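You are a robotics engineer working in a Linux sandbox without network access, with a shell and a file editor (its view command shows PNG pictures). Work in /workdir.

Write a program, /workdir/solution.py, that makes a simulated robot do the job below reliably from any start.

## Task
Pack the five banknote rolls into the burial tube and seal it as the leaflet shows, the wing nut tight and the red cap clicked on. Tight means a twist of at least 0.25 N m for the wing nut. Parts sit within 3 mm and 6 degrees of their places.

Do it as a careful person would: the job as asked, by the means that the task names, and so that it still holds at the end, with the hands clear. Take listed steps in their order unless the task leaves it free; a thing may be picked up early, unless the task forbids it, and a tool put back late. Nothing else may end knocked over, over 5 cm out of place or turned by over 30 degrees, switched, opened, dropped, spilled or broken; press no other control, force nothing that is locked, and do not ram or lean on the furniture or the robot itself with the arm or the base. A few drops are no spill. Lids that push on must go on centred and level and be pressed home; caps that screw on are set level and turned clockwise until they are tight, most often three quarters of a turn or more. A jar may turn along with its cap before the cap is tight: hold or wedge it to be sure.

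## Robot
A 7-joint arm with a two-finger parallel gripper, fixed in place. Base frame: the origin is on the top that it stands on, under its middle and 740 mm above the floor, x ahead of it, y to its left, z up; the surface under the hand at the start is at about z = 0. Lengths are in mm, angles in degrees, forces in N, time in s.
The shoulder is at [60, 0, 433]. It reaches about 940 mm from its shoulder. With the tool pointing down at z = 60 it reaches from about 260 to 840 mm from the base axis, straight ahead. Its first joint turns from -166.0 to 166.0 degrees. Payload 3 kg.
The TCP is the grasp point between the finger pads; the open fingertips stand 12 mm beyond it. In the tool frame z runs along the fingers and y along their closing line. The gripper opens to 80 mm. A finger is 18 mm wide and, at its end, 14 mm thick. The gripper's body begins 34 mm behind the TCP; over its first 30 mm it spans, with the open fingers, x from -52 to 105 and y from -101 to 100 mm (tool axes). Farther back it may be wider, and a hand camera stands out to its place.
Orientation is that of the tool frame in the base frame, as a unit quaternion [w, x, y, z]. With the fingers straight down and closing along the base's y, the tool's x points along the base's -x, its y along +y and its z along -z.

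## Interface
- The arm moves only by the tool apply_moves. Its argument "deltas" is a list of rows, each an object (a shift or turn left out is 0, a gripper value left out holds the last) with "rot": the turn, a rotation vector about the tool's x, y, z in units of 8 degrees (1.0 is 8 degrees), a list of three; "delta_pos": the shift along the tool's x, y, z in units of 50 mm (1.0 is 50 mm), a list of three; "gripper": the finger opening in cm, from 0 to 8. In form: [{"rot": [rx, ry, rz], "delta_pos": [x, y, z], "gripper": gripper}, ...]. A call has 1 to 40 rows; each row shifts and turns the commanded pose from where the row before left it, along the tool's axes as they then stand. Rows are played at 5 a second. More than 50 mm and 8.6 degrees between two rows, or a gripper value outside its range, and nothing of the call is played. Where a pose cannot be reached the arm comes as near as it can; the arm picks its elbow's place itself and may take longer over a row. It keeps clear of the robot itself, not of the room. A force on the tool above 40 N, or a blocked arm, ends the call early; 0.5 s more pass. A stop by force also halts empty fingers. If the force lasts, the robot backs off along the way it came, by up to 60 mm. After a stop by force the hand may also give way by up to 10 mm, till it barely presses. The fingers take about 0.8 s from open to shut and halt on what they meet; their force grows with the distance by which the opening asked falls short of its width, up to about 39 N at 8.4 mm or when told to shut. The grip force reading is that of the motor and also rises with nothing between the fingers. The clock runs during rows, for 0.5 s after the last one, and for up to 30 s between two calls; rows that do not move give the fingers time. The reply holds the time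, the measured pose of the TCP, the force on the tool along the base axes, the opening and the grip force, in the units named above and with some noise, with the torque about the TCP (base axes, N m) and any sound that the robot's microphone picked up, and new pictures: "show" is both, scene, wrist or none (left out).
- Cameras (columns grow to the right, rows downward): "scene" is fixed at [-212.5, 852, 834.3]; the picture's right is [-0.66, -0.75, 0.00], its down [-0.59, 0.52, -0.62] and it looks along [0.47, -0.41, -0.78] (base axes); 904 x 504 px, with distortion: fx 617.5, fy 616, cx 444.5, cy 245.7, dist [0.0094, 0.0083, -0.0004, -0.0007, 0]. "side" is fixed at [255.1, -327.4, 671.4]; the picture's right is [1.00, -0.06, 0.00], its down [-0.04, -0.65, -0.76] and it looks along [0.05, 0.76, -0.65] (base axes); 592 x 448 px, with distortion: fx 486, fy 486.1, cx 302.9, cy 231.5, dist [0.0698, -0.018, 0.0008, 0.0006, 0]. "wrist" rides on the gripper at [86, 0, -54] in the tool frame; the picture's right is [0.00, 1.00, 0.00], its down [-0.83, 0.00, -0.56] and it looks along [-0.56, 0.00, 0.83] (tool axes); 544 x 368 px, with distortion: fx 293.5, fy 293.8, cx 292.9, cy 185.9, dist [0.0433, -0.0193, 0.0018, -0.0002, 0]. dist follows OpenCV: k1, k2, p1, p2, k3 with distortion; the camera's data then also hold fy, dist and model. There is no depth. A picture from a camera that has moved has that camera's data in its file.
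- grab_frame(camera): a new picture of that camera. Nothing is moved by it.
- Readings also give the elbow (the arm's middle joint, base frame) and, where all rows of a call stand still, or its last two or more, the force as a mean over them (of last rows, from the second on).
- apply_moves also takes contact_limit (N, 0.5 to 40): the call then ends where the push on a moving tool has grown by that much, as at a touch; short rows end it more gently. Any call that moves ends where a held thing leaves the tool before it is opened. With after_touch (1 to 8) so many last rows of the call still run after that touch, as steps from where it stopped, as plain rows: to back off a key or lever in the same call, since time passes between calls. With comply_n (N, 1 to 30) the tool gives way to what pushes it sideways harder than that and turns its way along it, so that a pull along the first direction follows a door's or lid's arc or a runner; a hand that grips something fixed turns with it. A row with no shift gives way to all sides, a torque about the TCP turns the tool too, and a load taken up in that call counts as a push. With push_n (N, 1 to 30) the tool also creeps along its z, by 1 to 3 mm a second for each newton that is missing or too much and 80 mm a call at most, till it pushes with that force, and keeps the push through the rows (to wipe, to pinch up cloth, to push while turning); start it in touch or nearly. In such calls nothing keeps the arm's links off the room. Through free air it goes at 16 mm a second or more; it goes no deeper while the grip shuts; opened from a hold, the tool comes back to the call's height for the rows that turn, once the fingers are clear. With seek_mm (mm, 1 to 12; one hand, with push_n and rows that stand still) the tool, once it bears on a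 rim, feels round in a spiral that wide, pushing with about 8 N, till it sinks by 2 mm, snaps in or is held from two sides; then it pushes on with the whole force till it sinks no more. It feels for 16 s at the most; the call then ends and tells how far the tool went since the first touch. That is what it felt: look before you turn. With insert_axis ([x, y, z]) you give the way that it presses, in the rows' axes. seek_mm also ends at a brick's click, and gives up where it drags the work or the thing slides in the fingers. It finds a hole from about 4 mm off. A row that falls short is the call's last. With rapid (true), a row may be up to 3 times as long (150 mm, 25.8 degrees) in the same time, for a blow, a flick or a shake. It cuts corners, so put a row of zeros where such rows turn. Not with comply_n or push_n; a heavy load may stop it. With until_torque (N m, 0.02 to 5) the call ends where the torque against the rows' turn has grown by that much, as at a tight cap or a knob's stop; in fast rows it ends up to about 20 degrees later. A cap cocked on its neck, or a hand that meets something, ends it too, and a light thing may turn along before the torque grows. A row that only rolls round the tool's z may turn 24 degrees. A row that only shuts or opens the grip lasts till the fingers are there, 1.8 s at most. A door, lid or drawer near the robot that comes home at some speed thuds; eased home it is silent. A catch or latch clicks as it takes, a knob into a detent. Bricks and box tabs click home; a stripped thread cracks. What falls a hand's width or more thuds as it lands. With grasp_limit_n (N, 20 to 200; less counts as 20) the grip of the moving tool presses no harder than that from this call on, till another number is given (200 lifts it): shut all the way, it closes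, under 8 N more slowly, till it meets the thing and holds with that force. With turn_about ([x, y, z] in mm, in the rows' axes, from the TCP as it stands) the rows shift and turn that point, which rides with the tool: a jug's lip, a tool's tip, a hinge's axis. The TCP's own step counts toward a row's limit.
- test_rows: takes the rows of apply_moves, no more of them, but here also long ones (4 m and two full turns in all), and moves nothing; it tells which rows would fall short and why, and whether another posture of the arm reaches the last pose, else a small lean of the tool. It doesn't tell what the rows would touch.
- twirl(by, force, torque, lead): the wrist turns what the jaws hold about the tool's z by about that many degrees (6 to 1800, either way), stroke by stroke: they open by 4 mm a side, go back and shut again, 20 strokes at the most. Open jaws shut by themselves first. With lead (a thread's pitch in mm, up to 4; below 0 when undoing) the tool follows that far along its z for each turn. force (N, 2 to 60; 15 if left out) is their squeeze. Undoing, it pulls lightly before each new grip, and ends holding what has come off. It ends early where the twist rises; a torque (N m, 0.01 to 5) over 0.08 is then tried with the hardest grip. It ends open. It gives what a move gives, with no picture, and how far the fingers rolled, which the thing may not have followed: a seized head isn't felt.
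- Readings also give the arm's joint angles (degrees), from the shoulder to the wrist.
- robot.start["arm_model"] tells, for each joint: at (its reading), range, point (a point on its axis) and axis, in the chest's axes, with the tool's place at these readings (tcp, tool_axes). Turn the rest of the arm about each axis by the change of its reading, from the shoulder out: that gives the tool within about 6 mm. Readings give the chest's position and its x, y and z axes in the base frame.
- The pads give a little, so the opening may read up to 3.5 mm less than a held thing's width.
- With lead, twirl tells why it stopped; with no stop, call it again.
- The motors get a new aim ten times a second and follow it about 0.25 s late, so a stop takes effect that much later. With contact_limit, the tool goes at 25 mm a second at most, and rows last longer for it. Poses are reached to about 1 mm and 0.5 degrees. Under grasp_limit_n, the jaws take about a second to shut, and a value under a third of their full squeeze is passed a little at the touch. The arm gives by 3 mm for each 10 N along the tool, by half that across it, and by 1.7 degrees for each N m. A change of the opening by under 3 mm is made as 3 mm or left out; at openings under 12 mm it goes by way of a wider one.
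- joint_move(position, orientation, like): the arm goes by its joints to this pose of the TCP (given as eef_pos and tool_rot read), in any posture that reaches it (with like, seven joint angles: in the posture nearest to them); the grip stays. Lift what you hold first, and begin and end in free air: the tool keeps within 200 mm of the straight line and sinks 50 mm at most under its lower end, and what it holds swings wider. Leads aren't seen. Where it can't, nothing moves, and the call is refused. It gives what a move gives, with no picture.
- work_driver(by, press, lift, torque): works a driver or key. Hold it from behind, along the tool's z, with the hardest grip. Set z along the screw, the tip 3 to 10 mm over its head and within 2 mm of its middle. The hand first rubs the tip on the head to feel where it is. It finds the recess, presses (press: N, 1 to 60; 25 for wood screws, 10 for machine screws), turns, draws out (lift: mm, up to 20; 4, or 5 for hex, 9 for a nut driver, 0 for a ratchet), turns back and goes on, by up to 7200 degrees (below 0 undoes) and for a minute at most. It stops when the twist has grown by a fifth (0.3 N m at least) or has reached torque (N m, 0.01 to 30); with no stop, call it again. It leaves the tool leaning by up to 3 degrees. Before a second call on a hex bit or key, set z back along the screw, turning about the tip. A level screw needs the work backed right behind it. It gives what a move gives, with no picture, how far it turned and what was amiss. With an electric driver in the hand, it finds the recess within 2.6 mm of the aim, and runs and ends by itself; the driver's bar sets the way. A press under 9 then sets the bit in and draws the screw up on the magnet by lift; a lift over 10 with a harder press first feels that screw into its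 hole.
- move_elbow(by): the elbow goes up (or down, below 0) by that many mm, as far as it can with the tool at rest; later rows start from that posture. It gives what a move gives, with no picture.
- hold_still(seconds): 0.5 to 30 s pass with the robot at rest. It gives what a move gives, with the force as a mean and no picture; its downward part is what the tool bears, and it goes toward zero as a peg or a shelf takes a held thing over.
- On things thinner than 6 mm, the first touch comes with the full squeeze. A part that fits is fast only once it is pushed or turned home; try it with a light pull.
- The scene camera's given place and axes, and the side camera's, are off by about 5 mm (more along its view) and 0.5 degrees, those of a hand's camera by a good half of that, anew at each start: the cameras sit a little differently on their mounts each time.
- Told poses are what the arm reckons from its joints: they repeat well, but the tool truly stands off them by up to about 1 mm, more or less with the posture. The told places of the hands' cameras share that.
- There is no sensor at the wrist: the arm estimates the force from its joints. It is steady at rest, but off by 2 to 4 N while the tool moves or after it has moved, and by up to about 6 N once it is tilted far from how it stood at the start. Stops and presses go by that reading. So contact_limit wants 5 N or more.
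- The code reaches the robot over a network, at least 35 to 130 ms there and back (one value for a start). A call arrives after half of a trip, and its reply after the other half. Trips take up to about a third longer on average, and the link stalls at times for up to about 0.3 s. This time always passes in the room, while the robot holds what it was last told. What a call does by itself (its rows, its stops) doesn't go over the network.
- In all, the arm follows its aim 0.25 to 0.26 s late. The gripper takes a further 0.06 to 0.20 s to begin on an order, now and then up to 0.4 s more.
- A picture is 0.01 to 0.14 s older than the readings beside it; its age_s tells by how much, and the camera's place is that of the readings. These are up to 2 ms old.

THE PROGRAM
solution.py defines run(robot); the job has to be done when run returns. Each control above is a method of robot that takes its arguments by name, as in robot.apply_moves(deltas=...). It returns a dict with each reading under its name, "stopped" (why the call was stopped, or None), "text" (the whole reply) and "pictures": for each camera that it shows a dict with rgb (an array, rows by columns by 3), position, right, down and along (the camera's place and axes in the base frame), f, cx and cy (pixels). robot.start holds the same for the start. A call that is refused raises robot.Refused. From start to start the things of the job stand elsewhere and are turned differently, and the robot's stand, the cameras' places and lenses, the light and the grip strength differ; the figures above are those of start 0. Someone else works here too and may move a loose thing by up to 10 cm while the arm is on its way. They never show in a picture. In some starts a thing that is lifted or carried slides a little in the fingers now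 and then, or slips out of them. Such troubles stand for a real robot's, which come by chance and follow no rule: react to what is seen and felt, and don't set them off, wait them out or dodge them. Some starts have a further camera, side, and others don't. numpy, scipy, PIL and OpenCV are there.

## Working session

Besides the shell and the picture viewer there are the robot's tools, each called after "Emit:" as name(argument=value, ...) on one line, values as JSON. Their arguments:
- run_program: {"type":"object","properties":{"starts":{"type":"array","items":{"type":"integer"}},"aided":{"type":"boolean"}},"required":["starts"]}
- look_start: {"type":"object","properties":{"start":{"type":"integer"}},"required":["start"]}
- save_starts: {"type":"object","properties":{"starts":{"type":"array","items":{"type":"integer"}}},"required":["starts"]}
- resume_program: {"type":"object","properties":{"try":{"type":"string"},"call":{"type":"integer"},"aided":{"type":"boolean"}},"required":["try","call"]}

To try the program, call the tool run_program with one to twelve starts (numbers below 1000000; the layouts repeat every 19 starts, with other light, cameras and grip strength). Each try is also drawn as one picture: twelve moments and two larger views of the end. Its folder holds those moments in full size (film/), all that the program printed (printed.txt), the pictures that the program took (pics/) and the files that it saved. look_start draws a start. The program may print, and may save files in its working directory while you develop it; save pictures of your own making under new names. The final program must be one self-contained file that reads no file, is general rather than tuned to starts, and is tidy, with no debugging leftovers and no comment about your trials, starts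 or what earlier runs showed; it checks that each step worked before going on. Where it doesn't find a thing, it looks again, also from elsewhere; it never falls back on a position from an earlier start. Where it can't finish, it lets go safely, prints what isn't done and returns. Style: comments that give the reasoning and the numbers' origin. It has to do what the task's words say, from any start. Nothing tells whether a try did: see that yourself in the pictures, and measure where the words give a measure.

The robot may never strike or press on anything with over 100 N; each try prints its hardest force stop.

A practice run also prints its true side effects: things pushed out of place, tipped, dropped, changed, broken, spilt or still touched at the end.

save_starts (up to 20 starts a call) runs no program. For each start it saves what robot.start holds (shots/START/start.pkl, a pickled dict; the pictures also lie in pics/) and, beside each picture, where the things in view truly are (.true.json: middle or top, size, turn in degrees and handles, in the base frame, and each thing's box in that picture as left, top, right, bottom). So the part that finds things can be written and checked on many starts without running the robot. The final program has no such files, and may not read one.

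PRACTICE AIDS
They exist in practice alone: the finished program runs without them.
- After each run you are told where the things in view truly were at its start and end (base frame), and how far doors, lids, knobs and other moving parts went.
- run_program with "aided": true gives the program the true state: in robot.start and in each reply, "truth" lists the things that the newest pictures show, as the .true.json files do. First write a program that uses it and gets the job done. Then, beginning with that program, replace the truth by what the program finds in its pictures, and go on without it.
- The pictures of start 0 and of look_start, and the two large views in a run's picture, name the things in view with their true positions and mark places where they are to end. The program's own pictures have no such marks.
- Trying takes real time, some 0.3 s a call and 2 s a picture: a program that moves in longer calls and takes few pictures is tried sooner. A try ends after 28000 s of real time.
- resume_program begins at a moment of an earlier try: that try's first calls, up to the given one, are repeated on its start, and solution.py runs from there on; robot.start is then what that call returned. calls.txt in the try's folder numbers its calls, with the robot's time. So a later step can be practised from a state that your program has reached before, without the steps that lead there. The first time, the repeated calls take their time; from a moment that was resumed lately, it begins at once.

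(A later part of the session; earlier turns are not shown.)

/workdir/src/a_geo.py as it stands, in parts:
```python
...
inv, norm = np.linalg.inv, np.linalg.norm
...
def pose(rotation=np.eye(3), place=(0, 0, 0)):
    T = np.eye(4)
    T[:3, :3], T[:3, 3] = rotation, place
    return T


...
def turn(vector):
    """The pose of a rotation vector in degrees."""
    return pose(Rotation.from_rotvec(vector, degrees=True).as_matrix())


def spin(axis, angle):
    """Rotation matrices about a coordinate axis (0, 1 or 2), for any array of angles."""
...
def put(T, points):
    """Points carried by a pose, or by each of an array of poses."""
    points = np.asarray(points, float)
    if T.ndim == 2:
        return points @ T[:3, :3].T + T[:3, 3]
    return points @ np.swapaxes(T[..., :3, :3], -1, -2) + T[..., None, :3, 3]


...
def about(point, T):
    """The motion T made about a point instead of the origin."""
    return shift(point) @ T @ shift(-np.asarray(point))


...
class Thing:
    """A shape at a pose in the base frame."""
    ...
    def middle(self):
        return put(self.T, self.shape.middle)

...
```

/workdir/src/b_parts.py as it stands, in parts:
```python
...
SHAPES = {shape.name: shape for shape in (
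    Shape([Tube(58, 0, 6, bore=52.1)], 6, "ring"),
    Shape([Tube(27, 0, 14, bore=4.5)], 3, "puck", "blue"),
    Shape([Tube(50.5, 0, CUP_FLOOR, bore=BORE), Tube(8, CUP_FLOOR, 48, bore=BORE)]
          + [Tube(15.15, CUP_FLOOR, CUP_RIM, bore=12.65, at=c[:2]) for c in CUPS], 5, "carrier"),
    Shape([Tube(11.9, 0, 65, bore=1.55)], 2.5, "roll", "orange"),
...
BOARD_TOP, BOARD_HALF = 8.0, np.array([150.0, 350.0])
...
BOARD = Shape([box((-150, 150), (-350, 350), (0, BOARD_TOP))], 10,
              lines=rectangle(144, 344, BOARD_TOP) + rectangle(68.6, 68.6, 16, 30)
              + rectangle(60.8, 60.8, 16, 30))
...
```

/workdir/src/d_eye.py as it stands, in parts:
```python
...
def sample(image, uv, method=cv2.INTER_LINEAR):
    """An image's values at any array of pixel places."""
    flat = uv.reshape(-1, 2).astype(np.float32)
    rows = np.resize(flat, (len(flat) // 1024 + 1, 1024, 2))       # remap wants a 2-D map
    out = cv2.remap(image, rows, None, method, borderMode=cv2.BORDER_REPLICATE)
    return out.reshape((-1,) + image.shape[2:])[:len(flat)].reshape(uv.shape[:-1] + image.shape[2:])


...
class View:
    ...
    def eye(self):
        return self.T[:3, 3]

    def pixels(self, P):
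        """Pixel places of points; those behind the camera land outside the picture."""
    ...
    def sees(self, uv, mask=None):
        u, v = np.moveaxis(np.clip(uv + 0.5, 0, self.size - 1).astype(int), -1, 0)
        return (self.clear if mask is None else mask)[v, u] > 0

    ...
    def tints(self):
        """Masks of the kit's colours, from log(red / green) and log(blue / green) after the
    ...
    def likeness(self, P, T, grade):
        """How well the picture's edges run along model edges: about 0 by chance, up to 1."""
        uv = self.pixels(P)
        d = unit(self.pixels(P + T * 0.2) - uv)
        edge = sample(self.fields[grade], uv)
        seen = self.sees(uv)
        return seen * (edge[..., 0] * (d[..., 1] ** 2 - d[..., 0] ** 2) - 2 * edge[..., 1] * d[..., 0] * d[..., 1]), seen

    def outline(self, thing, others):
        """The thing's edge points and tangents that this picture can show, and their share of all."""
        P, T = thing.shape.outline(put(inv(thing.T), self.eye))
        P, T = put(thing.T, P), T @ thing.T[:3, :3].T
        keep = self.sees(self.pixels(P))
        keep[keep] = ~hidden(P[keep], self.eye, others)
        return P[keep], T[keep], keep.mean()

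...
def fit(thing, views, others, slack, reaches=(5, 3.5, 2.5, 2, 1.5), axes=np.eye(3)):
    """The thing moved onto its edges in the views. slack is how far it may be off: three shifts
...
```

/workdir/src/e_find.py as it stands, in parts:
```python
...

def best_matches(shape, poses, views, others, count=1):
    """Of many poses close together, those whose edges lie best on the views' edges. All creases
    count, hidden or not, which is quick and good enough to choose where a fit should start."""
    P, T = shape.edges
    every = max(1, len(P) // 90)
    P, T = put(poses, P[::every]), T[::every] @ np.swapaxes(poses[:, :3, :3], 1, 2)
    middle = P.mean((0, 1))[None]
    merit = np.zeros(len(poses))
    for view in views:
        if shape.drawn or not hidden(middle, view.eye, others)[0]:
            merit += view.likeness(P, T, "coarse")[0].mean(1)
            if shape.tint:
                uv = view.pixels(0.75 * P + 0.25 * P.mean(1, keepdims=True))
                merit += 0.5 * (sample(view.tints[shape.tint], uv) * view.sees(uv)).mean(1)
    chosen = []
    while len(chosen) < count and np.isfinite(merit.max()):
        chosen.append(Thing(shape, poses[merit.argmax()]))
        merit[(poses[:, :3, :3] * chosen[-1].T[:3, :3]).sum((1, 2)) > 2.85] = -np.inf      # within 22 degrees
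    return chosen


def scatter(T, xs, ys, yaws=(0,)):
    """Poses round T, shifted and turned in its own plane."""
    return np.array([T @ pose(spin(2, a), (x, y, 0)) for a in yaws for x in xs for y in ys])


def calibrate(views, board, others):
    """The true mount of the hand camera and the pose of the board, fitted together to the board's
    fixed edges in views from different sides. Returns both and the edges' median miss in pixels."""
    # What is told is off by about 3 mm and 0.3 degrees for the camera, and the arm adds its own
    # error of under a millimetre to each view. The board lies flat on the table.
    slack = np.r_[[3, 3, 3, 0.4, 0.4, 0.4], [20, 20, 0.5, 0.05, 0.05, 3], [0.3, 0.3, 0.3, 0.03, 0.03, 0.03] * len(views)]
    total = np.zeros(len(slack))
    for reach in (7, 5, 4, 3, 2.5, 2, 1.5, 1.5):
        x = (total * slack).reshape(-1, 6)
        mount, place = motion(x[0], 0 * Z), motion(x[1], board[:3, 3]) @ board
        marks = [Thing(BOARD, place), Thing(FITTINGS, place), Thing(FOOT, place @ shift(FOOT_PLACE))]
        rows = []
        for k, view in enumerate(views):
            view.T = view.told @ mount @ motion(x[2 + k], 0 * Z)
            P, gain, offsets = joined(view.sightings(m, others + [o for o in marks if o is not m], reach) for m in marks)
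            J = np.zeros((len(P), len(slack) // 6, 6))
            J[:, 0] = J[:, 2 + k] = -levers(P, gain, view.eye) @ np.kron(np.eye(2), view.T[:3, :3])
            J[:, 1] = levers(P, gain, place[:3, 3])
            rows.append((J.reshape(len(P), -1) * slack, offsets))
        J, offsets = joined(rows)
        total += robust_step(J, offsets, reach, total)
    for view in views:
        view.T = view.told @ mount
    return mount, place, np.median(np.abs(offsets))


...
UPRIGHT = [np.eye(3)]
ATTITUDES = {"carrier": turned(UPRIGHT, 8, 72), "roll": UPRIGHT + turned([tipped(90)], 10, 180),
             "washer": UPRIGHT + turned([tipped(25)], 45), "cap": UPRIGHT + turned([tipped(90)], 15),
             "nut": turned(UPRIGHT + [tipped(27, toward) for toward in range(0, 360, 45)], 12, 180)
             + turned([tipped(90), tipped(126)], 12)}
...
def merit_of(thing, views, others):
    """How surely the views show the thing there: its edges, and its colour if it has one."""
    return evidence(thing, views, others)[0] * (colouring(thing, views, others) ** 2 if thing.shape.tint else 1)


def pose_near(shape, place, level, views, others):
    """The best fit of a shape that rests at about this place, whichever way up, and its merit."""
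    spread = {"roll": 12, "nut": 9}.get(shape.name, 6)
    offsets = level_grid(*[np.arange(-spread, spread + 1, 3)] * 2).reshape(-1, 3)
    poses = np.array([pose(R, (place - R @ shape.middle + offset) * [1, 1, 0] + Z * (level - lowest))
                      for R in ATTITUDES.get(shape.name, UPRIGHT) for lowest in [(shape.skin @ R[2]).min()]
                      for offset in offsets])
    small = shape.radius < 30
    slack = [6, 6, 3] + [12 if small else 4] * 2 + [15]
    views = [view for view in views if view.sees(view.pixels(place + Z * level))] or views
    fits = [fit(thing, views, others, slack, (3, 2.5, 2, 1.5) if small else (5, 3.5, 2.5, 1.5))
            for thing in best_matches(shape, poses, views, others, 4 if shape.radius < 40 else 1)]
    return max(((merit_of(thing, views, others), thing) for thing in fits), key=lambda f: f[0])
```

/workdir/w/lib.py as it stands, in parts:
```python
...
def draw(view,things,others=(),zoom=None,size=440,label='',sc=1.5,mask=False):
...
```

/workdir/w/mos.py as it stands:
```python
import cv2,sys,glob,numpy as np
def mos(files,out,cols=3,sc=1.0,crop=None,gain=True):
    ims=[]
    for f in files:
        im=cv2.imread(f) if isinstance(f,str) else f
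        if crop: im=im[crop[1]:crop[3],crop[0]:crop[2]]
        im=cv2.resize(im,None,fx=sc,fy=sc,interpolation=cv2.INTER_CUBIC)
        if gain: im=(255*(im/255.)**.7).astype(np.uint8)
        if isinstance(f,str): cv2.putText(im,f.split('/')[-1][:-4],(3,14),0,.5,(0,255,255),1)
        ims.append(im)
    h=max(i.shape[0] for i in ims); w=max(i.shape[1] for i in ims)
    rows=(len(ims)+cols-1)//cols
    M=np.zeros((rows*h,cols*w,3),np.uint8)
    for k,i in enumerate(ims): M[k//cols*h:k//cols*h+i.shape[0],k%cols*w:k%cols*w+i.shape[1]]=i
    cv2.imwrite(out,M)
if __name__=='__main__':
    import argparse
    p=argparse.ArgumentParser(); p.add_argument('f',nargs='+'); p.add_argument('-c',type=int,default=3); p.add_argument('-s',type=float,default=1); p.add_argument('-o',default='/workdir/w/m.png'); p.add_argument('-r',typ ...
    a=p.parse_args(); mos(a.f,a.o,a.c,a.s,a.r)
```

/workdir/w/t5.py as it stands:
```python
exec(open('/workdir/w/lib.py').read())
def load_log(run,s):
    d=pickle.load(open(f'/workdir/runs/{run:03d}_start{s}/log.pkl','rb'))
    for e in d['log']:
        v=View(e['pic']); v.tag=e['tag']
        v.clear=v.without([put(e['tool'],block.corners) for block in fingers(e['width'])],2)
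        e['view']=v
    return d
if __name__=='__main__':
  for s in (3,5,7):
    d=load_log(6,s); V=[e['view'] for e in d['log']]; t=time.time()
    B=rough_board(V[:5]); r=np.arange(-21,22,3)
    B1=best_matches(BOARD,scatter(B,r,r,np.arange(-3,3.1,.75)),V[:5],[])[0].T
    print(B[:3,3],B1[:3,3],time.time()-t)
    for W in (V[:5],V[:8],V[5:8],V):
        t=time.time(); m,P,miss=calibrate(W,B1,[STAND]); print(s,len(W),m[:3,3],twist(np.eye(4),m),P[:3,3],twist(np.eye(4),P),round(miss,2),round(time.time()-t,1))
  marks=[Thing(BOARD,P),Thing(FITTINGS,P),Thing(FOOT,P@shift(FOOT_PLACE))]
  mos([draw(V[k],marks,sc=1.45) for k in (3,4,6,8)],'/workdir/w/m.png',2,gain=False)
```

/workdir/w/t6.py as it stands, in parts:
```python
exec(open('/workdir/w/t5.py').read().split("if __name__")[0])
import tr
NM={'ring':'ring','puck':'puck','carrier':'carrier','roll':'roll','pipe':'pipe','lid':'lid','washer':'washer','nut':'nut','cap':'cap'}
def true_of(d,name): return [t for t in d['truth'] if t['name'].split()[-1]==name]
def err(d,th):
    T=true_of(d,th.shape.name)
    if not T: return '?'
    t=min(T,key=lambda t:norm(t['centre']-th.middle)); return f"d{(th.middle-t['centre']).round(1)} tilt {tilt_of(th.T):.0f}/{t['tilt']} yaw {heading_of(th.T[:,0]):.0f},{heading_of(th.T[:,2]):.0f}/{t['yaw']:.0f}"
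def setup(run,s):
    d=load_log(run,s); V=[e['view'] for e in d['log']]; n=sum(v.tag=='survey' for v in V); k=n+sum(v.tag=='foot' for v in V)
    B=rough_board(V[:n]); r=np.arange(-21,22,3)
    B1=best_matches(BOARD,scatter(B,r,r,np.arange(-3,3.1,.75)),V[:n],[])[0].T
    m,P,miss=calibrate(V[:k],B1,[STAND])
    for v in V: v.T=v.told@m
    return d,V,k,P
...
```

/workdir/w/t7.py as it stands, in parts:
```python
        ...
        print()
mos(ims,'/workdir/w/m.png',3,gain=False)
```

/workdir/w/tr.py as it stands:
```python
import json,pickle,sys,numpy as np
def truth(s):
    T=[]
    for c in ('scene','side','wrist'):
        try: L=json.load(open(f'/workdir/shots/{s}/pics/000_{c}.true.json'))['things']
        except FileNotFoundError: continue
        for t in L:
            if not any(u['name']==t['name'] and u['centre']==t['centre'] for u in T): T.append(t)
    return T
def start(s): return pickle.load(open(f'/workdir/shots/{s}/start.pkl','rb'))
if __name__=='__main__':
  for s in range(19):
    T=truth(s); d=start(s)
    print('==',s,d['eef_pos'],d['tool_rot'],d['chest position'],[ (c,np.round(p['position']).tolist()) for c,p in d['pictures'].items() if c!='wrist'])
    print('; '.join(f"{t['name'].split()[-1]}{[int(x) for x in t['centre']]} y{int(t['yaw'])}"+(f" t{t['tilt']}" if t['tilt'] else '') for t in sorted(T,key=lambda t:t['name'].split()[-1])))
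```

```bash
cd /workdir; (python3 w/t6.py 7 3 4 1 > /tmp/a.txt & python3 w/t6.py 7 16 17 6 > /tmp/b.txt; wait); cat /tmp/a.txt /tmp/b.txt | grep -v "^lid\|^carr\|^puck\|^ring\|^pipe" | sed 's/  */ /g' | cut -d' ' -f1-13 | sed 's/ yaw.*//' | paste -sd'|' | sed 's/|==/\n==/g; s/ next / /g; s/tilt //g'
cat > w/t8.py <<'E'
exec(open('/workdir/w/t6.py').read().split("if __name__")[0])
ims=[]
for run,s in ((7,3),(7,4),(7,1),(7,16),(7,17),(7,6),(6,7)):
    d,V,k,P=setup(run,s)
    for name in sys.argv[1:]:
        W=[v for v in V[k:] if v.tag.endswith(name)]; t=true_of(d,name)[0]; c=np.array(t['centre'],float)*[1,1,0]+[2,-2,0]
        on=(np.abs(put(inv(P),c)[:2])<BOARD_HALF).all()
        m,th=pose_near(SHAPES[name],c,8*on,W,[])
        fl=fit(Thing(th.shape,th.T@about(th.shape.middle,turn([180,0,0]))),W,[],[3,3,2,8,8,8],(2.5,2,1.5))
        print(s,name,round(m,2),'flip',round(merit_of(fl,W,[]),2),err(d,th))
        ims+=[draw(v,[th],zoom=th,size=200,label=f'{s}') for v in W]
mos(ims,'/workdir/w/m.png',2*len(sys.argv[1:]),gain=False)
E
python3 w/t8.py nut washer cap
```

```text
== 3|roll 0.54 0.51 d[-0. 0.1 -0.3] 0/0|roll 0.51 0.49 d[-0.1 0.5 -1.3] 1/0|roll 0.49 0.46 d[ 0. -0. -0.6] 0/0|roll 0.46 0.45 d[ 0.1 0. -0.6] 0/0|roll 0.45 0.02 d[-1.3 0.1 -0.4] 89/90|roll none|cap 0.11 0.00 d[ 3. 1.9 -3.9] 97/90|washer 0.50 0.16 d[ 0.1 0.1 -0.3] 2/0|nut 0.26 0.23 d[ 0.3 -0.2 -0.1] 125/126
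== 4|roll 0.56 0.52 d[-0. 0. -0.9] 1/0|roll 0.52 0.52 d[ 0.1 -0.3 -0.9] 90/90|roll 0.52 0.51 d[-0.1 0.7 -1.7] 1/0|roll 0.51 0.44 d[ 0. 0.3 -1.5] 1/0|roll 0.53 0.00 d[ 0.6 0. -1.6] 91/90|roll none|cap 0.44 0.00 d[-0. -0.1 0.1] 92/90|washer 0.63 0.14 d[ 0.8 -0.3 -0.2] 10/0|nut 0.23 0.22 d[-321.1 248.1 3.8] 26/90
== 1|roll 0.57 0.54 d[-0.4 0. -1.5] 0/0|roll 0.54 0.48 d[ 0.3 1. -1.2] 2/0|roll 0.48 0.44 d[-0.5 0.8 -1. ] 90/90|roll 0.44 0.43 d[ 0.6 -0.3 0.4] 89/90|roll 0.43 0.22 d[-0. -0.6 -1.1] 93/90|roll none|cap 0.16 0.00 d[-4.4 -1.6 -0.5] 112/90|washer 0.62 0.17 d[-0.2 -0.1 -0.9] 3/0|nut 0.36 0.18 d[0.2 0.5 0.1] 2/0
== 16|roll 0.55 0.55 d[ 0.6 -0.2 -0.8] 91/90|roll 0.55 0.54 d[ 0.8 0.4 -1.3] 89/90|roll 0.54 0.53 d[ 0.7 0.3 -0.9] 90/90|roll 0.53 0.50 d[0.4 0.4 0.6] 1/0|roll 0.49 0.00 d[0.1 0.4 0.9] 1/0|roll none|cap 0.48 0.00 d[ 1.2 -2.1 -1.7] 93/90|washer 0.48 0.26 d[ 0.2 -0.7 -1.5] 18/19|nut 0.36 0.21 d[ 0.1 0.1 -0.9] 13/0
== 17|roll 0.54 0.47 d[ 1.4 -0.6 -0.2] 1/0|roll 0.48 0.47 d[ 1.1 0. -0.6] 0/0|roll 0.47 0.44 d[ 1.7 -0.1 -0.9] 90/90|roll 0.44 0.42 d[ 2.6 0.3 -0.8] 2/0|roll 0.42 0.01 d[ 1.3 -0.1 0.5] 92/90|roll none|cap 0.11 0.00 d[-0.9 -0.3 -5.2] 94/90|washer 0.45 0.17 d[ 1.1 -1.2 -1.4] 29/29|nut 0.28 0.22 d[ 0.5 -0.6 -1.9] 1/0
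== 6|roll 0.53 0.50 d[ 0.1 -0.6 -1.3] 1/0|roll 0.50 0.48 d[-0.1 -0.2 -0.3] 1/0|roll 0.48 0.46 d[-0.2 -0.3 -1.6] 0/0|roll 0.46 0.43 d[-0. -0.1 -0.2] 1/0|roll 0.43 0.00 d[ 0. 0. -0.2] 0/0|roll none|cap 0.44 0.00 d[-0.8 -1.5 -2.1] 91/90|washer 0.39 0.19 d[-0.1 0.2 -0.3] 27/27|nut 0.32 0.24 d[-0.5 -0.2 -0.5] 1/0Traceback (most recent call last):
  File "/workdir/w/t8.py", line 1, in <module>
    exec(open('/workdir/w/t6.py').read().split("if __name__")[0])
    ~~~~^^^^^^^^^^^^^^^^^^^^^^^^^^^^^^^^^^^^^^^^^^^^^^^^^^^^^^^^^
  File "<string>", line 1
    exec(open('/workdir/w/t5.py').read().split("
                                               ^
SyntaxError: unterminated string literal (detected at line 1)
```

View /workdir/w/m.png

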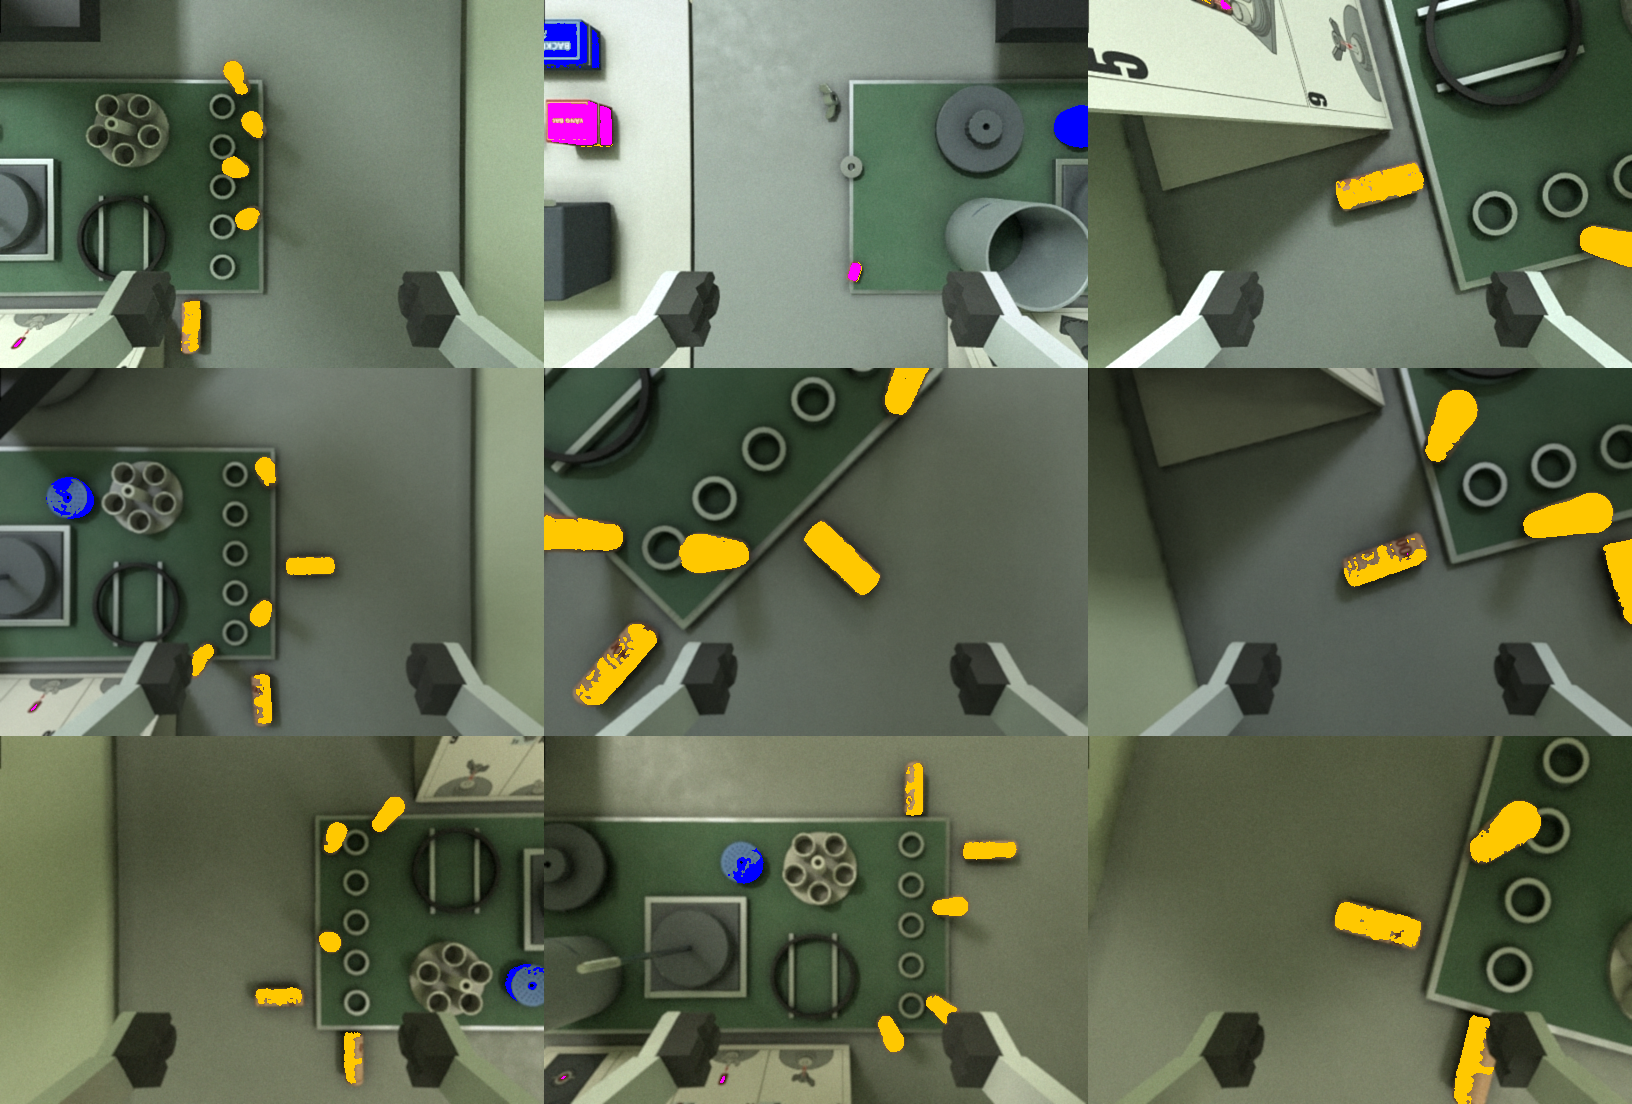

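```bash
cd /workdir; python3 - <<'E'
a=open('w/t5.py').read(); a=a[a.index('def load_log'):a.index("if __name__")]
b=open('w/t6.py').read(); head=b[b.index('import tr'):b.index("if __name__=='__main__'")]
open('w/lib.py','a').write(a+head)
open('w/t6.py','w').write("exec(open('/workdir/w/lib.py').read())\n"+b[b.index("if __name__=='__main__'"):])
c=open('w/t8.py').read().split('\n',1)[1]; open('w/t8.py','w').write("exec(open('/workdir/w/lib.py').read())\n"+c)
E
python3 w/t8.py nut washer cap
```

```text
3 nut 0.39 flip -0.02 d[0.8 0.6 0.7] tilt 124/126 yaw -167,-78/13
3 washer 0.53 flip 0.54 d[ 0.4  0.5 -0.9] tilt 2/0 yaw -0,-53/-118
3 cap 0.19 flip 0.17 d[-0.7  2.  -1.1] tilt 3/90 yaw -0,-154/170
4 nut 0.45 flip 0.02 d[-1.1 -0.2 -0.2] tilt 90/90 yaw -97,-7/85
4 washer 0.66 flip 0.66 d[0.5 0.3 0.5] tilt 1/0 yaw 0,-26/-113
4 cap 0.27 flip 0.16 d[1.9 0.2 0.2] tilt 94/90 yaw 18,108/-1
1 nut 0.36 flip 0.24 d[-0.8  0.3  0.8] tilt 8/0 yaw 97,175/91
1 washer 0.68 flip 0.68 d[0.  0.4 0.5] tilt 1/0 yaw 0,-100/126
1 cap 0.3 flip 0.34 d[-0.4 -4.1  1.9] tilt 4/90 yaw -0,20/1
16 nut 0.38 flip 0.19 d[ 0.1  1.1 -2.5] tilt 6/0 yaw 21,115/15
16 washer 0.66 flip 0.66 d[ 0.3 -0.5 -0.3] tilt 18/19 yaw 179,-92/156
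16 cap 0.55 flip 0.17 d[ 0.6  0.4 -0.6] tilt 88/90 yaw 11,101/26
17 nut 0.29 flip 0.15 d[-0.6 -1.5  0.2] tilt 6/0 yaw 144,-153/140
17 washer 0.67 flip 0.67 d[ 0.8 -0.8  0. ] tilt 28/29 yaw 146,-92/13
17 cap 0.15 flip 0.02 d[ 1.9 -0.7  0.9] tilt 98/90 yaw 156,-114/65
6 nut 0.44 flip 0.34 d[ 0.4 -0.2  0.8] tilt 0/0 yaw -2,156/178
6 washer 0.65 flip 0.65 d[0.1 0.3 0.1] tilt 26/27 yaw -145,-85/112
6 cap 0.5 flip 0.14 d[-1.2  1.7  1.3] tilt 94/90 yaw 15,105/17
7 nut 0.29 flip 0.23 d[ 0.4  0.8 -0.2] tilt 2/31 yaw 76,-154/-110
7 washer 0.66 flip 0.66 d[0.3 0.5 0.2] tilt 28/30 yaw -178,-84/30
7 cap 0.37 flip 0.17 d[0.9 1.5 1.5] tilt 95/90 yaw 153,-117/-101
```

View /workdir/w/m.png

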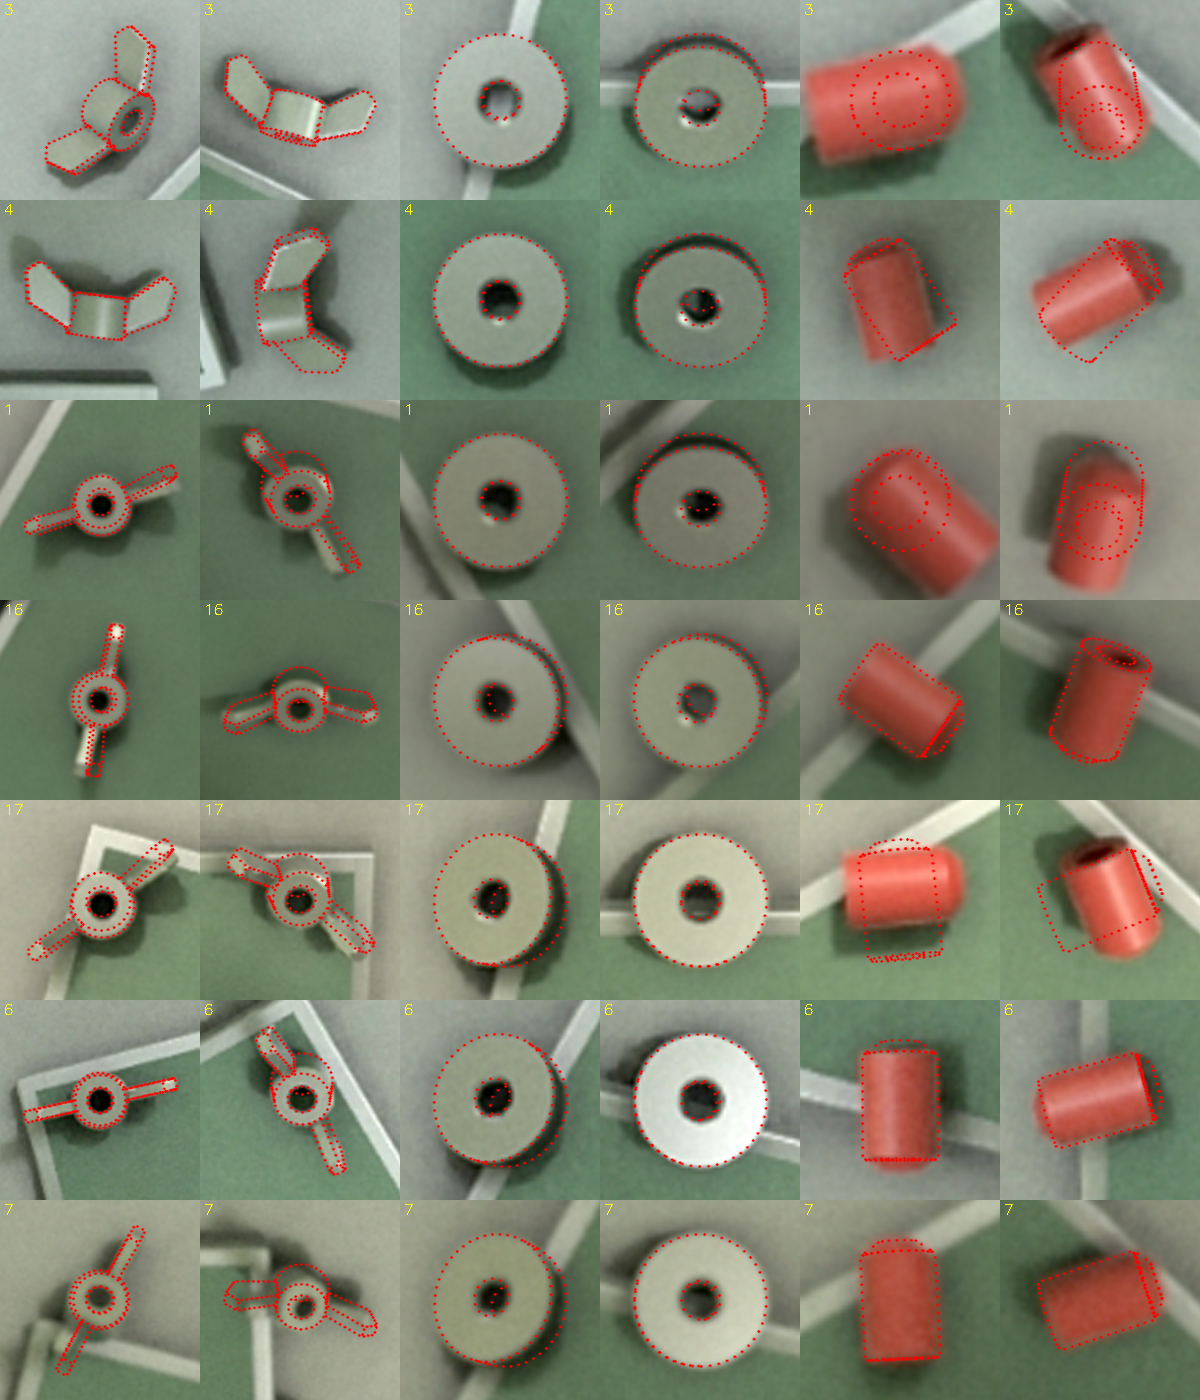

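```bash
cd /workdir; python3 - <<'E'
s=open('src/e_find.py').read()
a=s.index('def best_matches('); b=s.index('def calibrate(')
s=s[:a]+'''def best_motion(thing, motions, views, others, grade="coarse"):
    """Of many small motions, the one that lays the thing's outline best on the views' edges (and
    its body on its colour). Returns the merit and the moved thing."""
    merit = np.zeros(len(motions))
    for view in views:
        P, T, share = view.outline(thing, others)
        if len(P):
            every = max(1, len(P) // 70)
            P, T = put(motions, P[::every]), T[::every] @ np.swapaxes(motions[:, :3, :3], 1, 2)
            merit += share * view.likeness(P, T, grade)[0].mean(1)
            if thing.shape.tint:
                uv = view.pixels(0.8 * P + 0.2 * put(motions, thing.middle[None]))
                merit += share * sample(view.tints[thing.shape.tint], uv).mean(1)
    return merit.max(), Thing(thing.shape, motions[merit.argmax()] @ thing.T)


def slides(T, xs, ys, yaws=(0,)):
    """Motions in the plane of pose T."""
    return T @ np.array([pose(spin(2, a), (x, y, 0)) for a in yaws for x in xs for y in ys]) @ inv(T)


def shakes(centre, slack):
    """Motions about a centre that fill a cloud of the given size; the first is none at all."""
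    x = np.random.default_rng(1).normal(size=(400, 6)) * slack * np.linspace(0, 1, 400)[:, None] ** 0.3
    motions = np.tile(np.eye(4), (len(x), 1, 1))
    motions[:, :3, :3], motions[:, :3, 3] = Rotation.from_rotvec(x[:, 3:], degrees=True).as_matrix(), x[:, :3]
    return about(centre, motions)


'''+s[b:]
a=s.index('def pose_near(')
s=s[:a]+'''def pose_near(shape, place, level, views, others):
    """The best fit of a shape that rests at about this place, whichever way up, and its merit."""
    steps = np.arange(-12, 13, 3) if shape.name in ("roll", "nut") else np.arange(-6, 7, 2)
    motions, matches, fits = slides(np.eye(4), steps, steps), [], []
    views = [view for view in views if view.sees(view.pixels(place + Z * level))] or views
    for R in ATTITUDES.get(shape.name, UPRIGHT):
        T = pose(R, (place - R @ shape.middle) * [1, 1, 0] + Z * (level - (shape.skin @ R[2]).min()))
        matches.append(best_motion(Thing(shape, T), motions, views, others))
    for _, thing in sorted(matches, key=lambda m: -m[0])[:6 if shape.name == "nut" else 3]:
        if shape.radius < 30:       # edges of small parts lie close together and would mislead the fit
            for size in (1.5, 1, 0.5):
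                thing = best_motion(thing, shakes(thing.middle, size * np.array([1, 1, 1, 4, 4, 4])), views, others, "fine")[1]
            fits.append(fit(thing, views, others, [3, 3, 3, 8, 8, 8], (1.5, 1.5)))
        else:
            fits.append(fit(thing, views, others, [6, 6, 3, 4, 4, 15], (5, 3.5, 2.5, 1.5)))
    return max(((merit_of(thing, views, others), thing) for thing in fits), key=lambda f: f[0])

'''
open('src/e_find.py','w').write(s)
s=open('w/lib.py').read().replace("best_matches(BOARD,scatter(B,r,r,np.arange(-3,3.1,.75)),V[:n],[])[0].T","best_motion(Thing(BOARD,B),slides(B,r,r,np.arange(-3,3.1,.75)),V[:n],[])[1].T")
open('w/lib.py','w').write(s)
E
time python3 w/t8.py nut cap; python3 - <<'E'
import cv2
im=cv2.imread('/workdir/w/m.png'); import numpy as np
im=np.vstack([im,np.zeros((200,800,3),np.uint8)]); cv2.imwrite('/workdir/w/m.png',np.hstack([im[:800],im[800:]]))
E
```

```text
3 nut 0.4 flip -0.02 d[0.9 0.2 1.2] tilt 123/126 yaw -164,-79/13
3 cap 0.51 flip 0.18 d[1.2 1.1 0.2] tilt 93/90 yaw 72,162/170
4 nut 0.45 flip 0.03 d[-1.2 -0.4 -0.1] tilt 90/90 yaw -96,-6/85
4 cap 0.52 flip 0.11 d[ 0.4 -2.   0. ] tilt 97/90 yaw -178,-89/-1
1 nut 0.46 flip 0.35 d[0.3 0.6 0.2] tilt 2/0 yaw 91,137/91
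1 cap 0.5 flip 0.22 d[-0.7  2.4  0.6] tilt 93/90 yaw 2,92/1
16 nut 0.49 flip 0.29 d[ 0.5  0.  -1.1] tilt 1/0 yaw 15,-157/15
16 cap 0.6 flip 0.16 d[ 0.6  0.  -0.1] tilt 92/90 yaw 11,101/26
17 nut 0.42 flip 0.26 d[-0.  -0.8  0.1] tilt 2/0 yaw 140,153/140
17 cap 0.53 flip 0.1 d[ 1.3 -1.   0.7] tilt 93/90 yaw 66,155/123
6 nut 0.45 flip 0.33 d[ 0.3 -0.1  0.4] tilt 1/0 yaw 178,-174/178
6 cap 0.49 flip 0.07 d[-1.2  1.7  1.3] tilt 94/90 yaw 16,105/17
7 nut 0.3 flip 0.23 d[ 0.3  0.6 -1.5] tilt 6/31 yaw 76,-115/-110
7 cap 0.41 flip 0.24 d[1.5 2.4 1.5] tilt 101/90 yaw -24,65/-101
real	0m17.829s
user	0m21.276s
sys	0m0.270s
```

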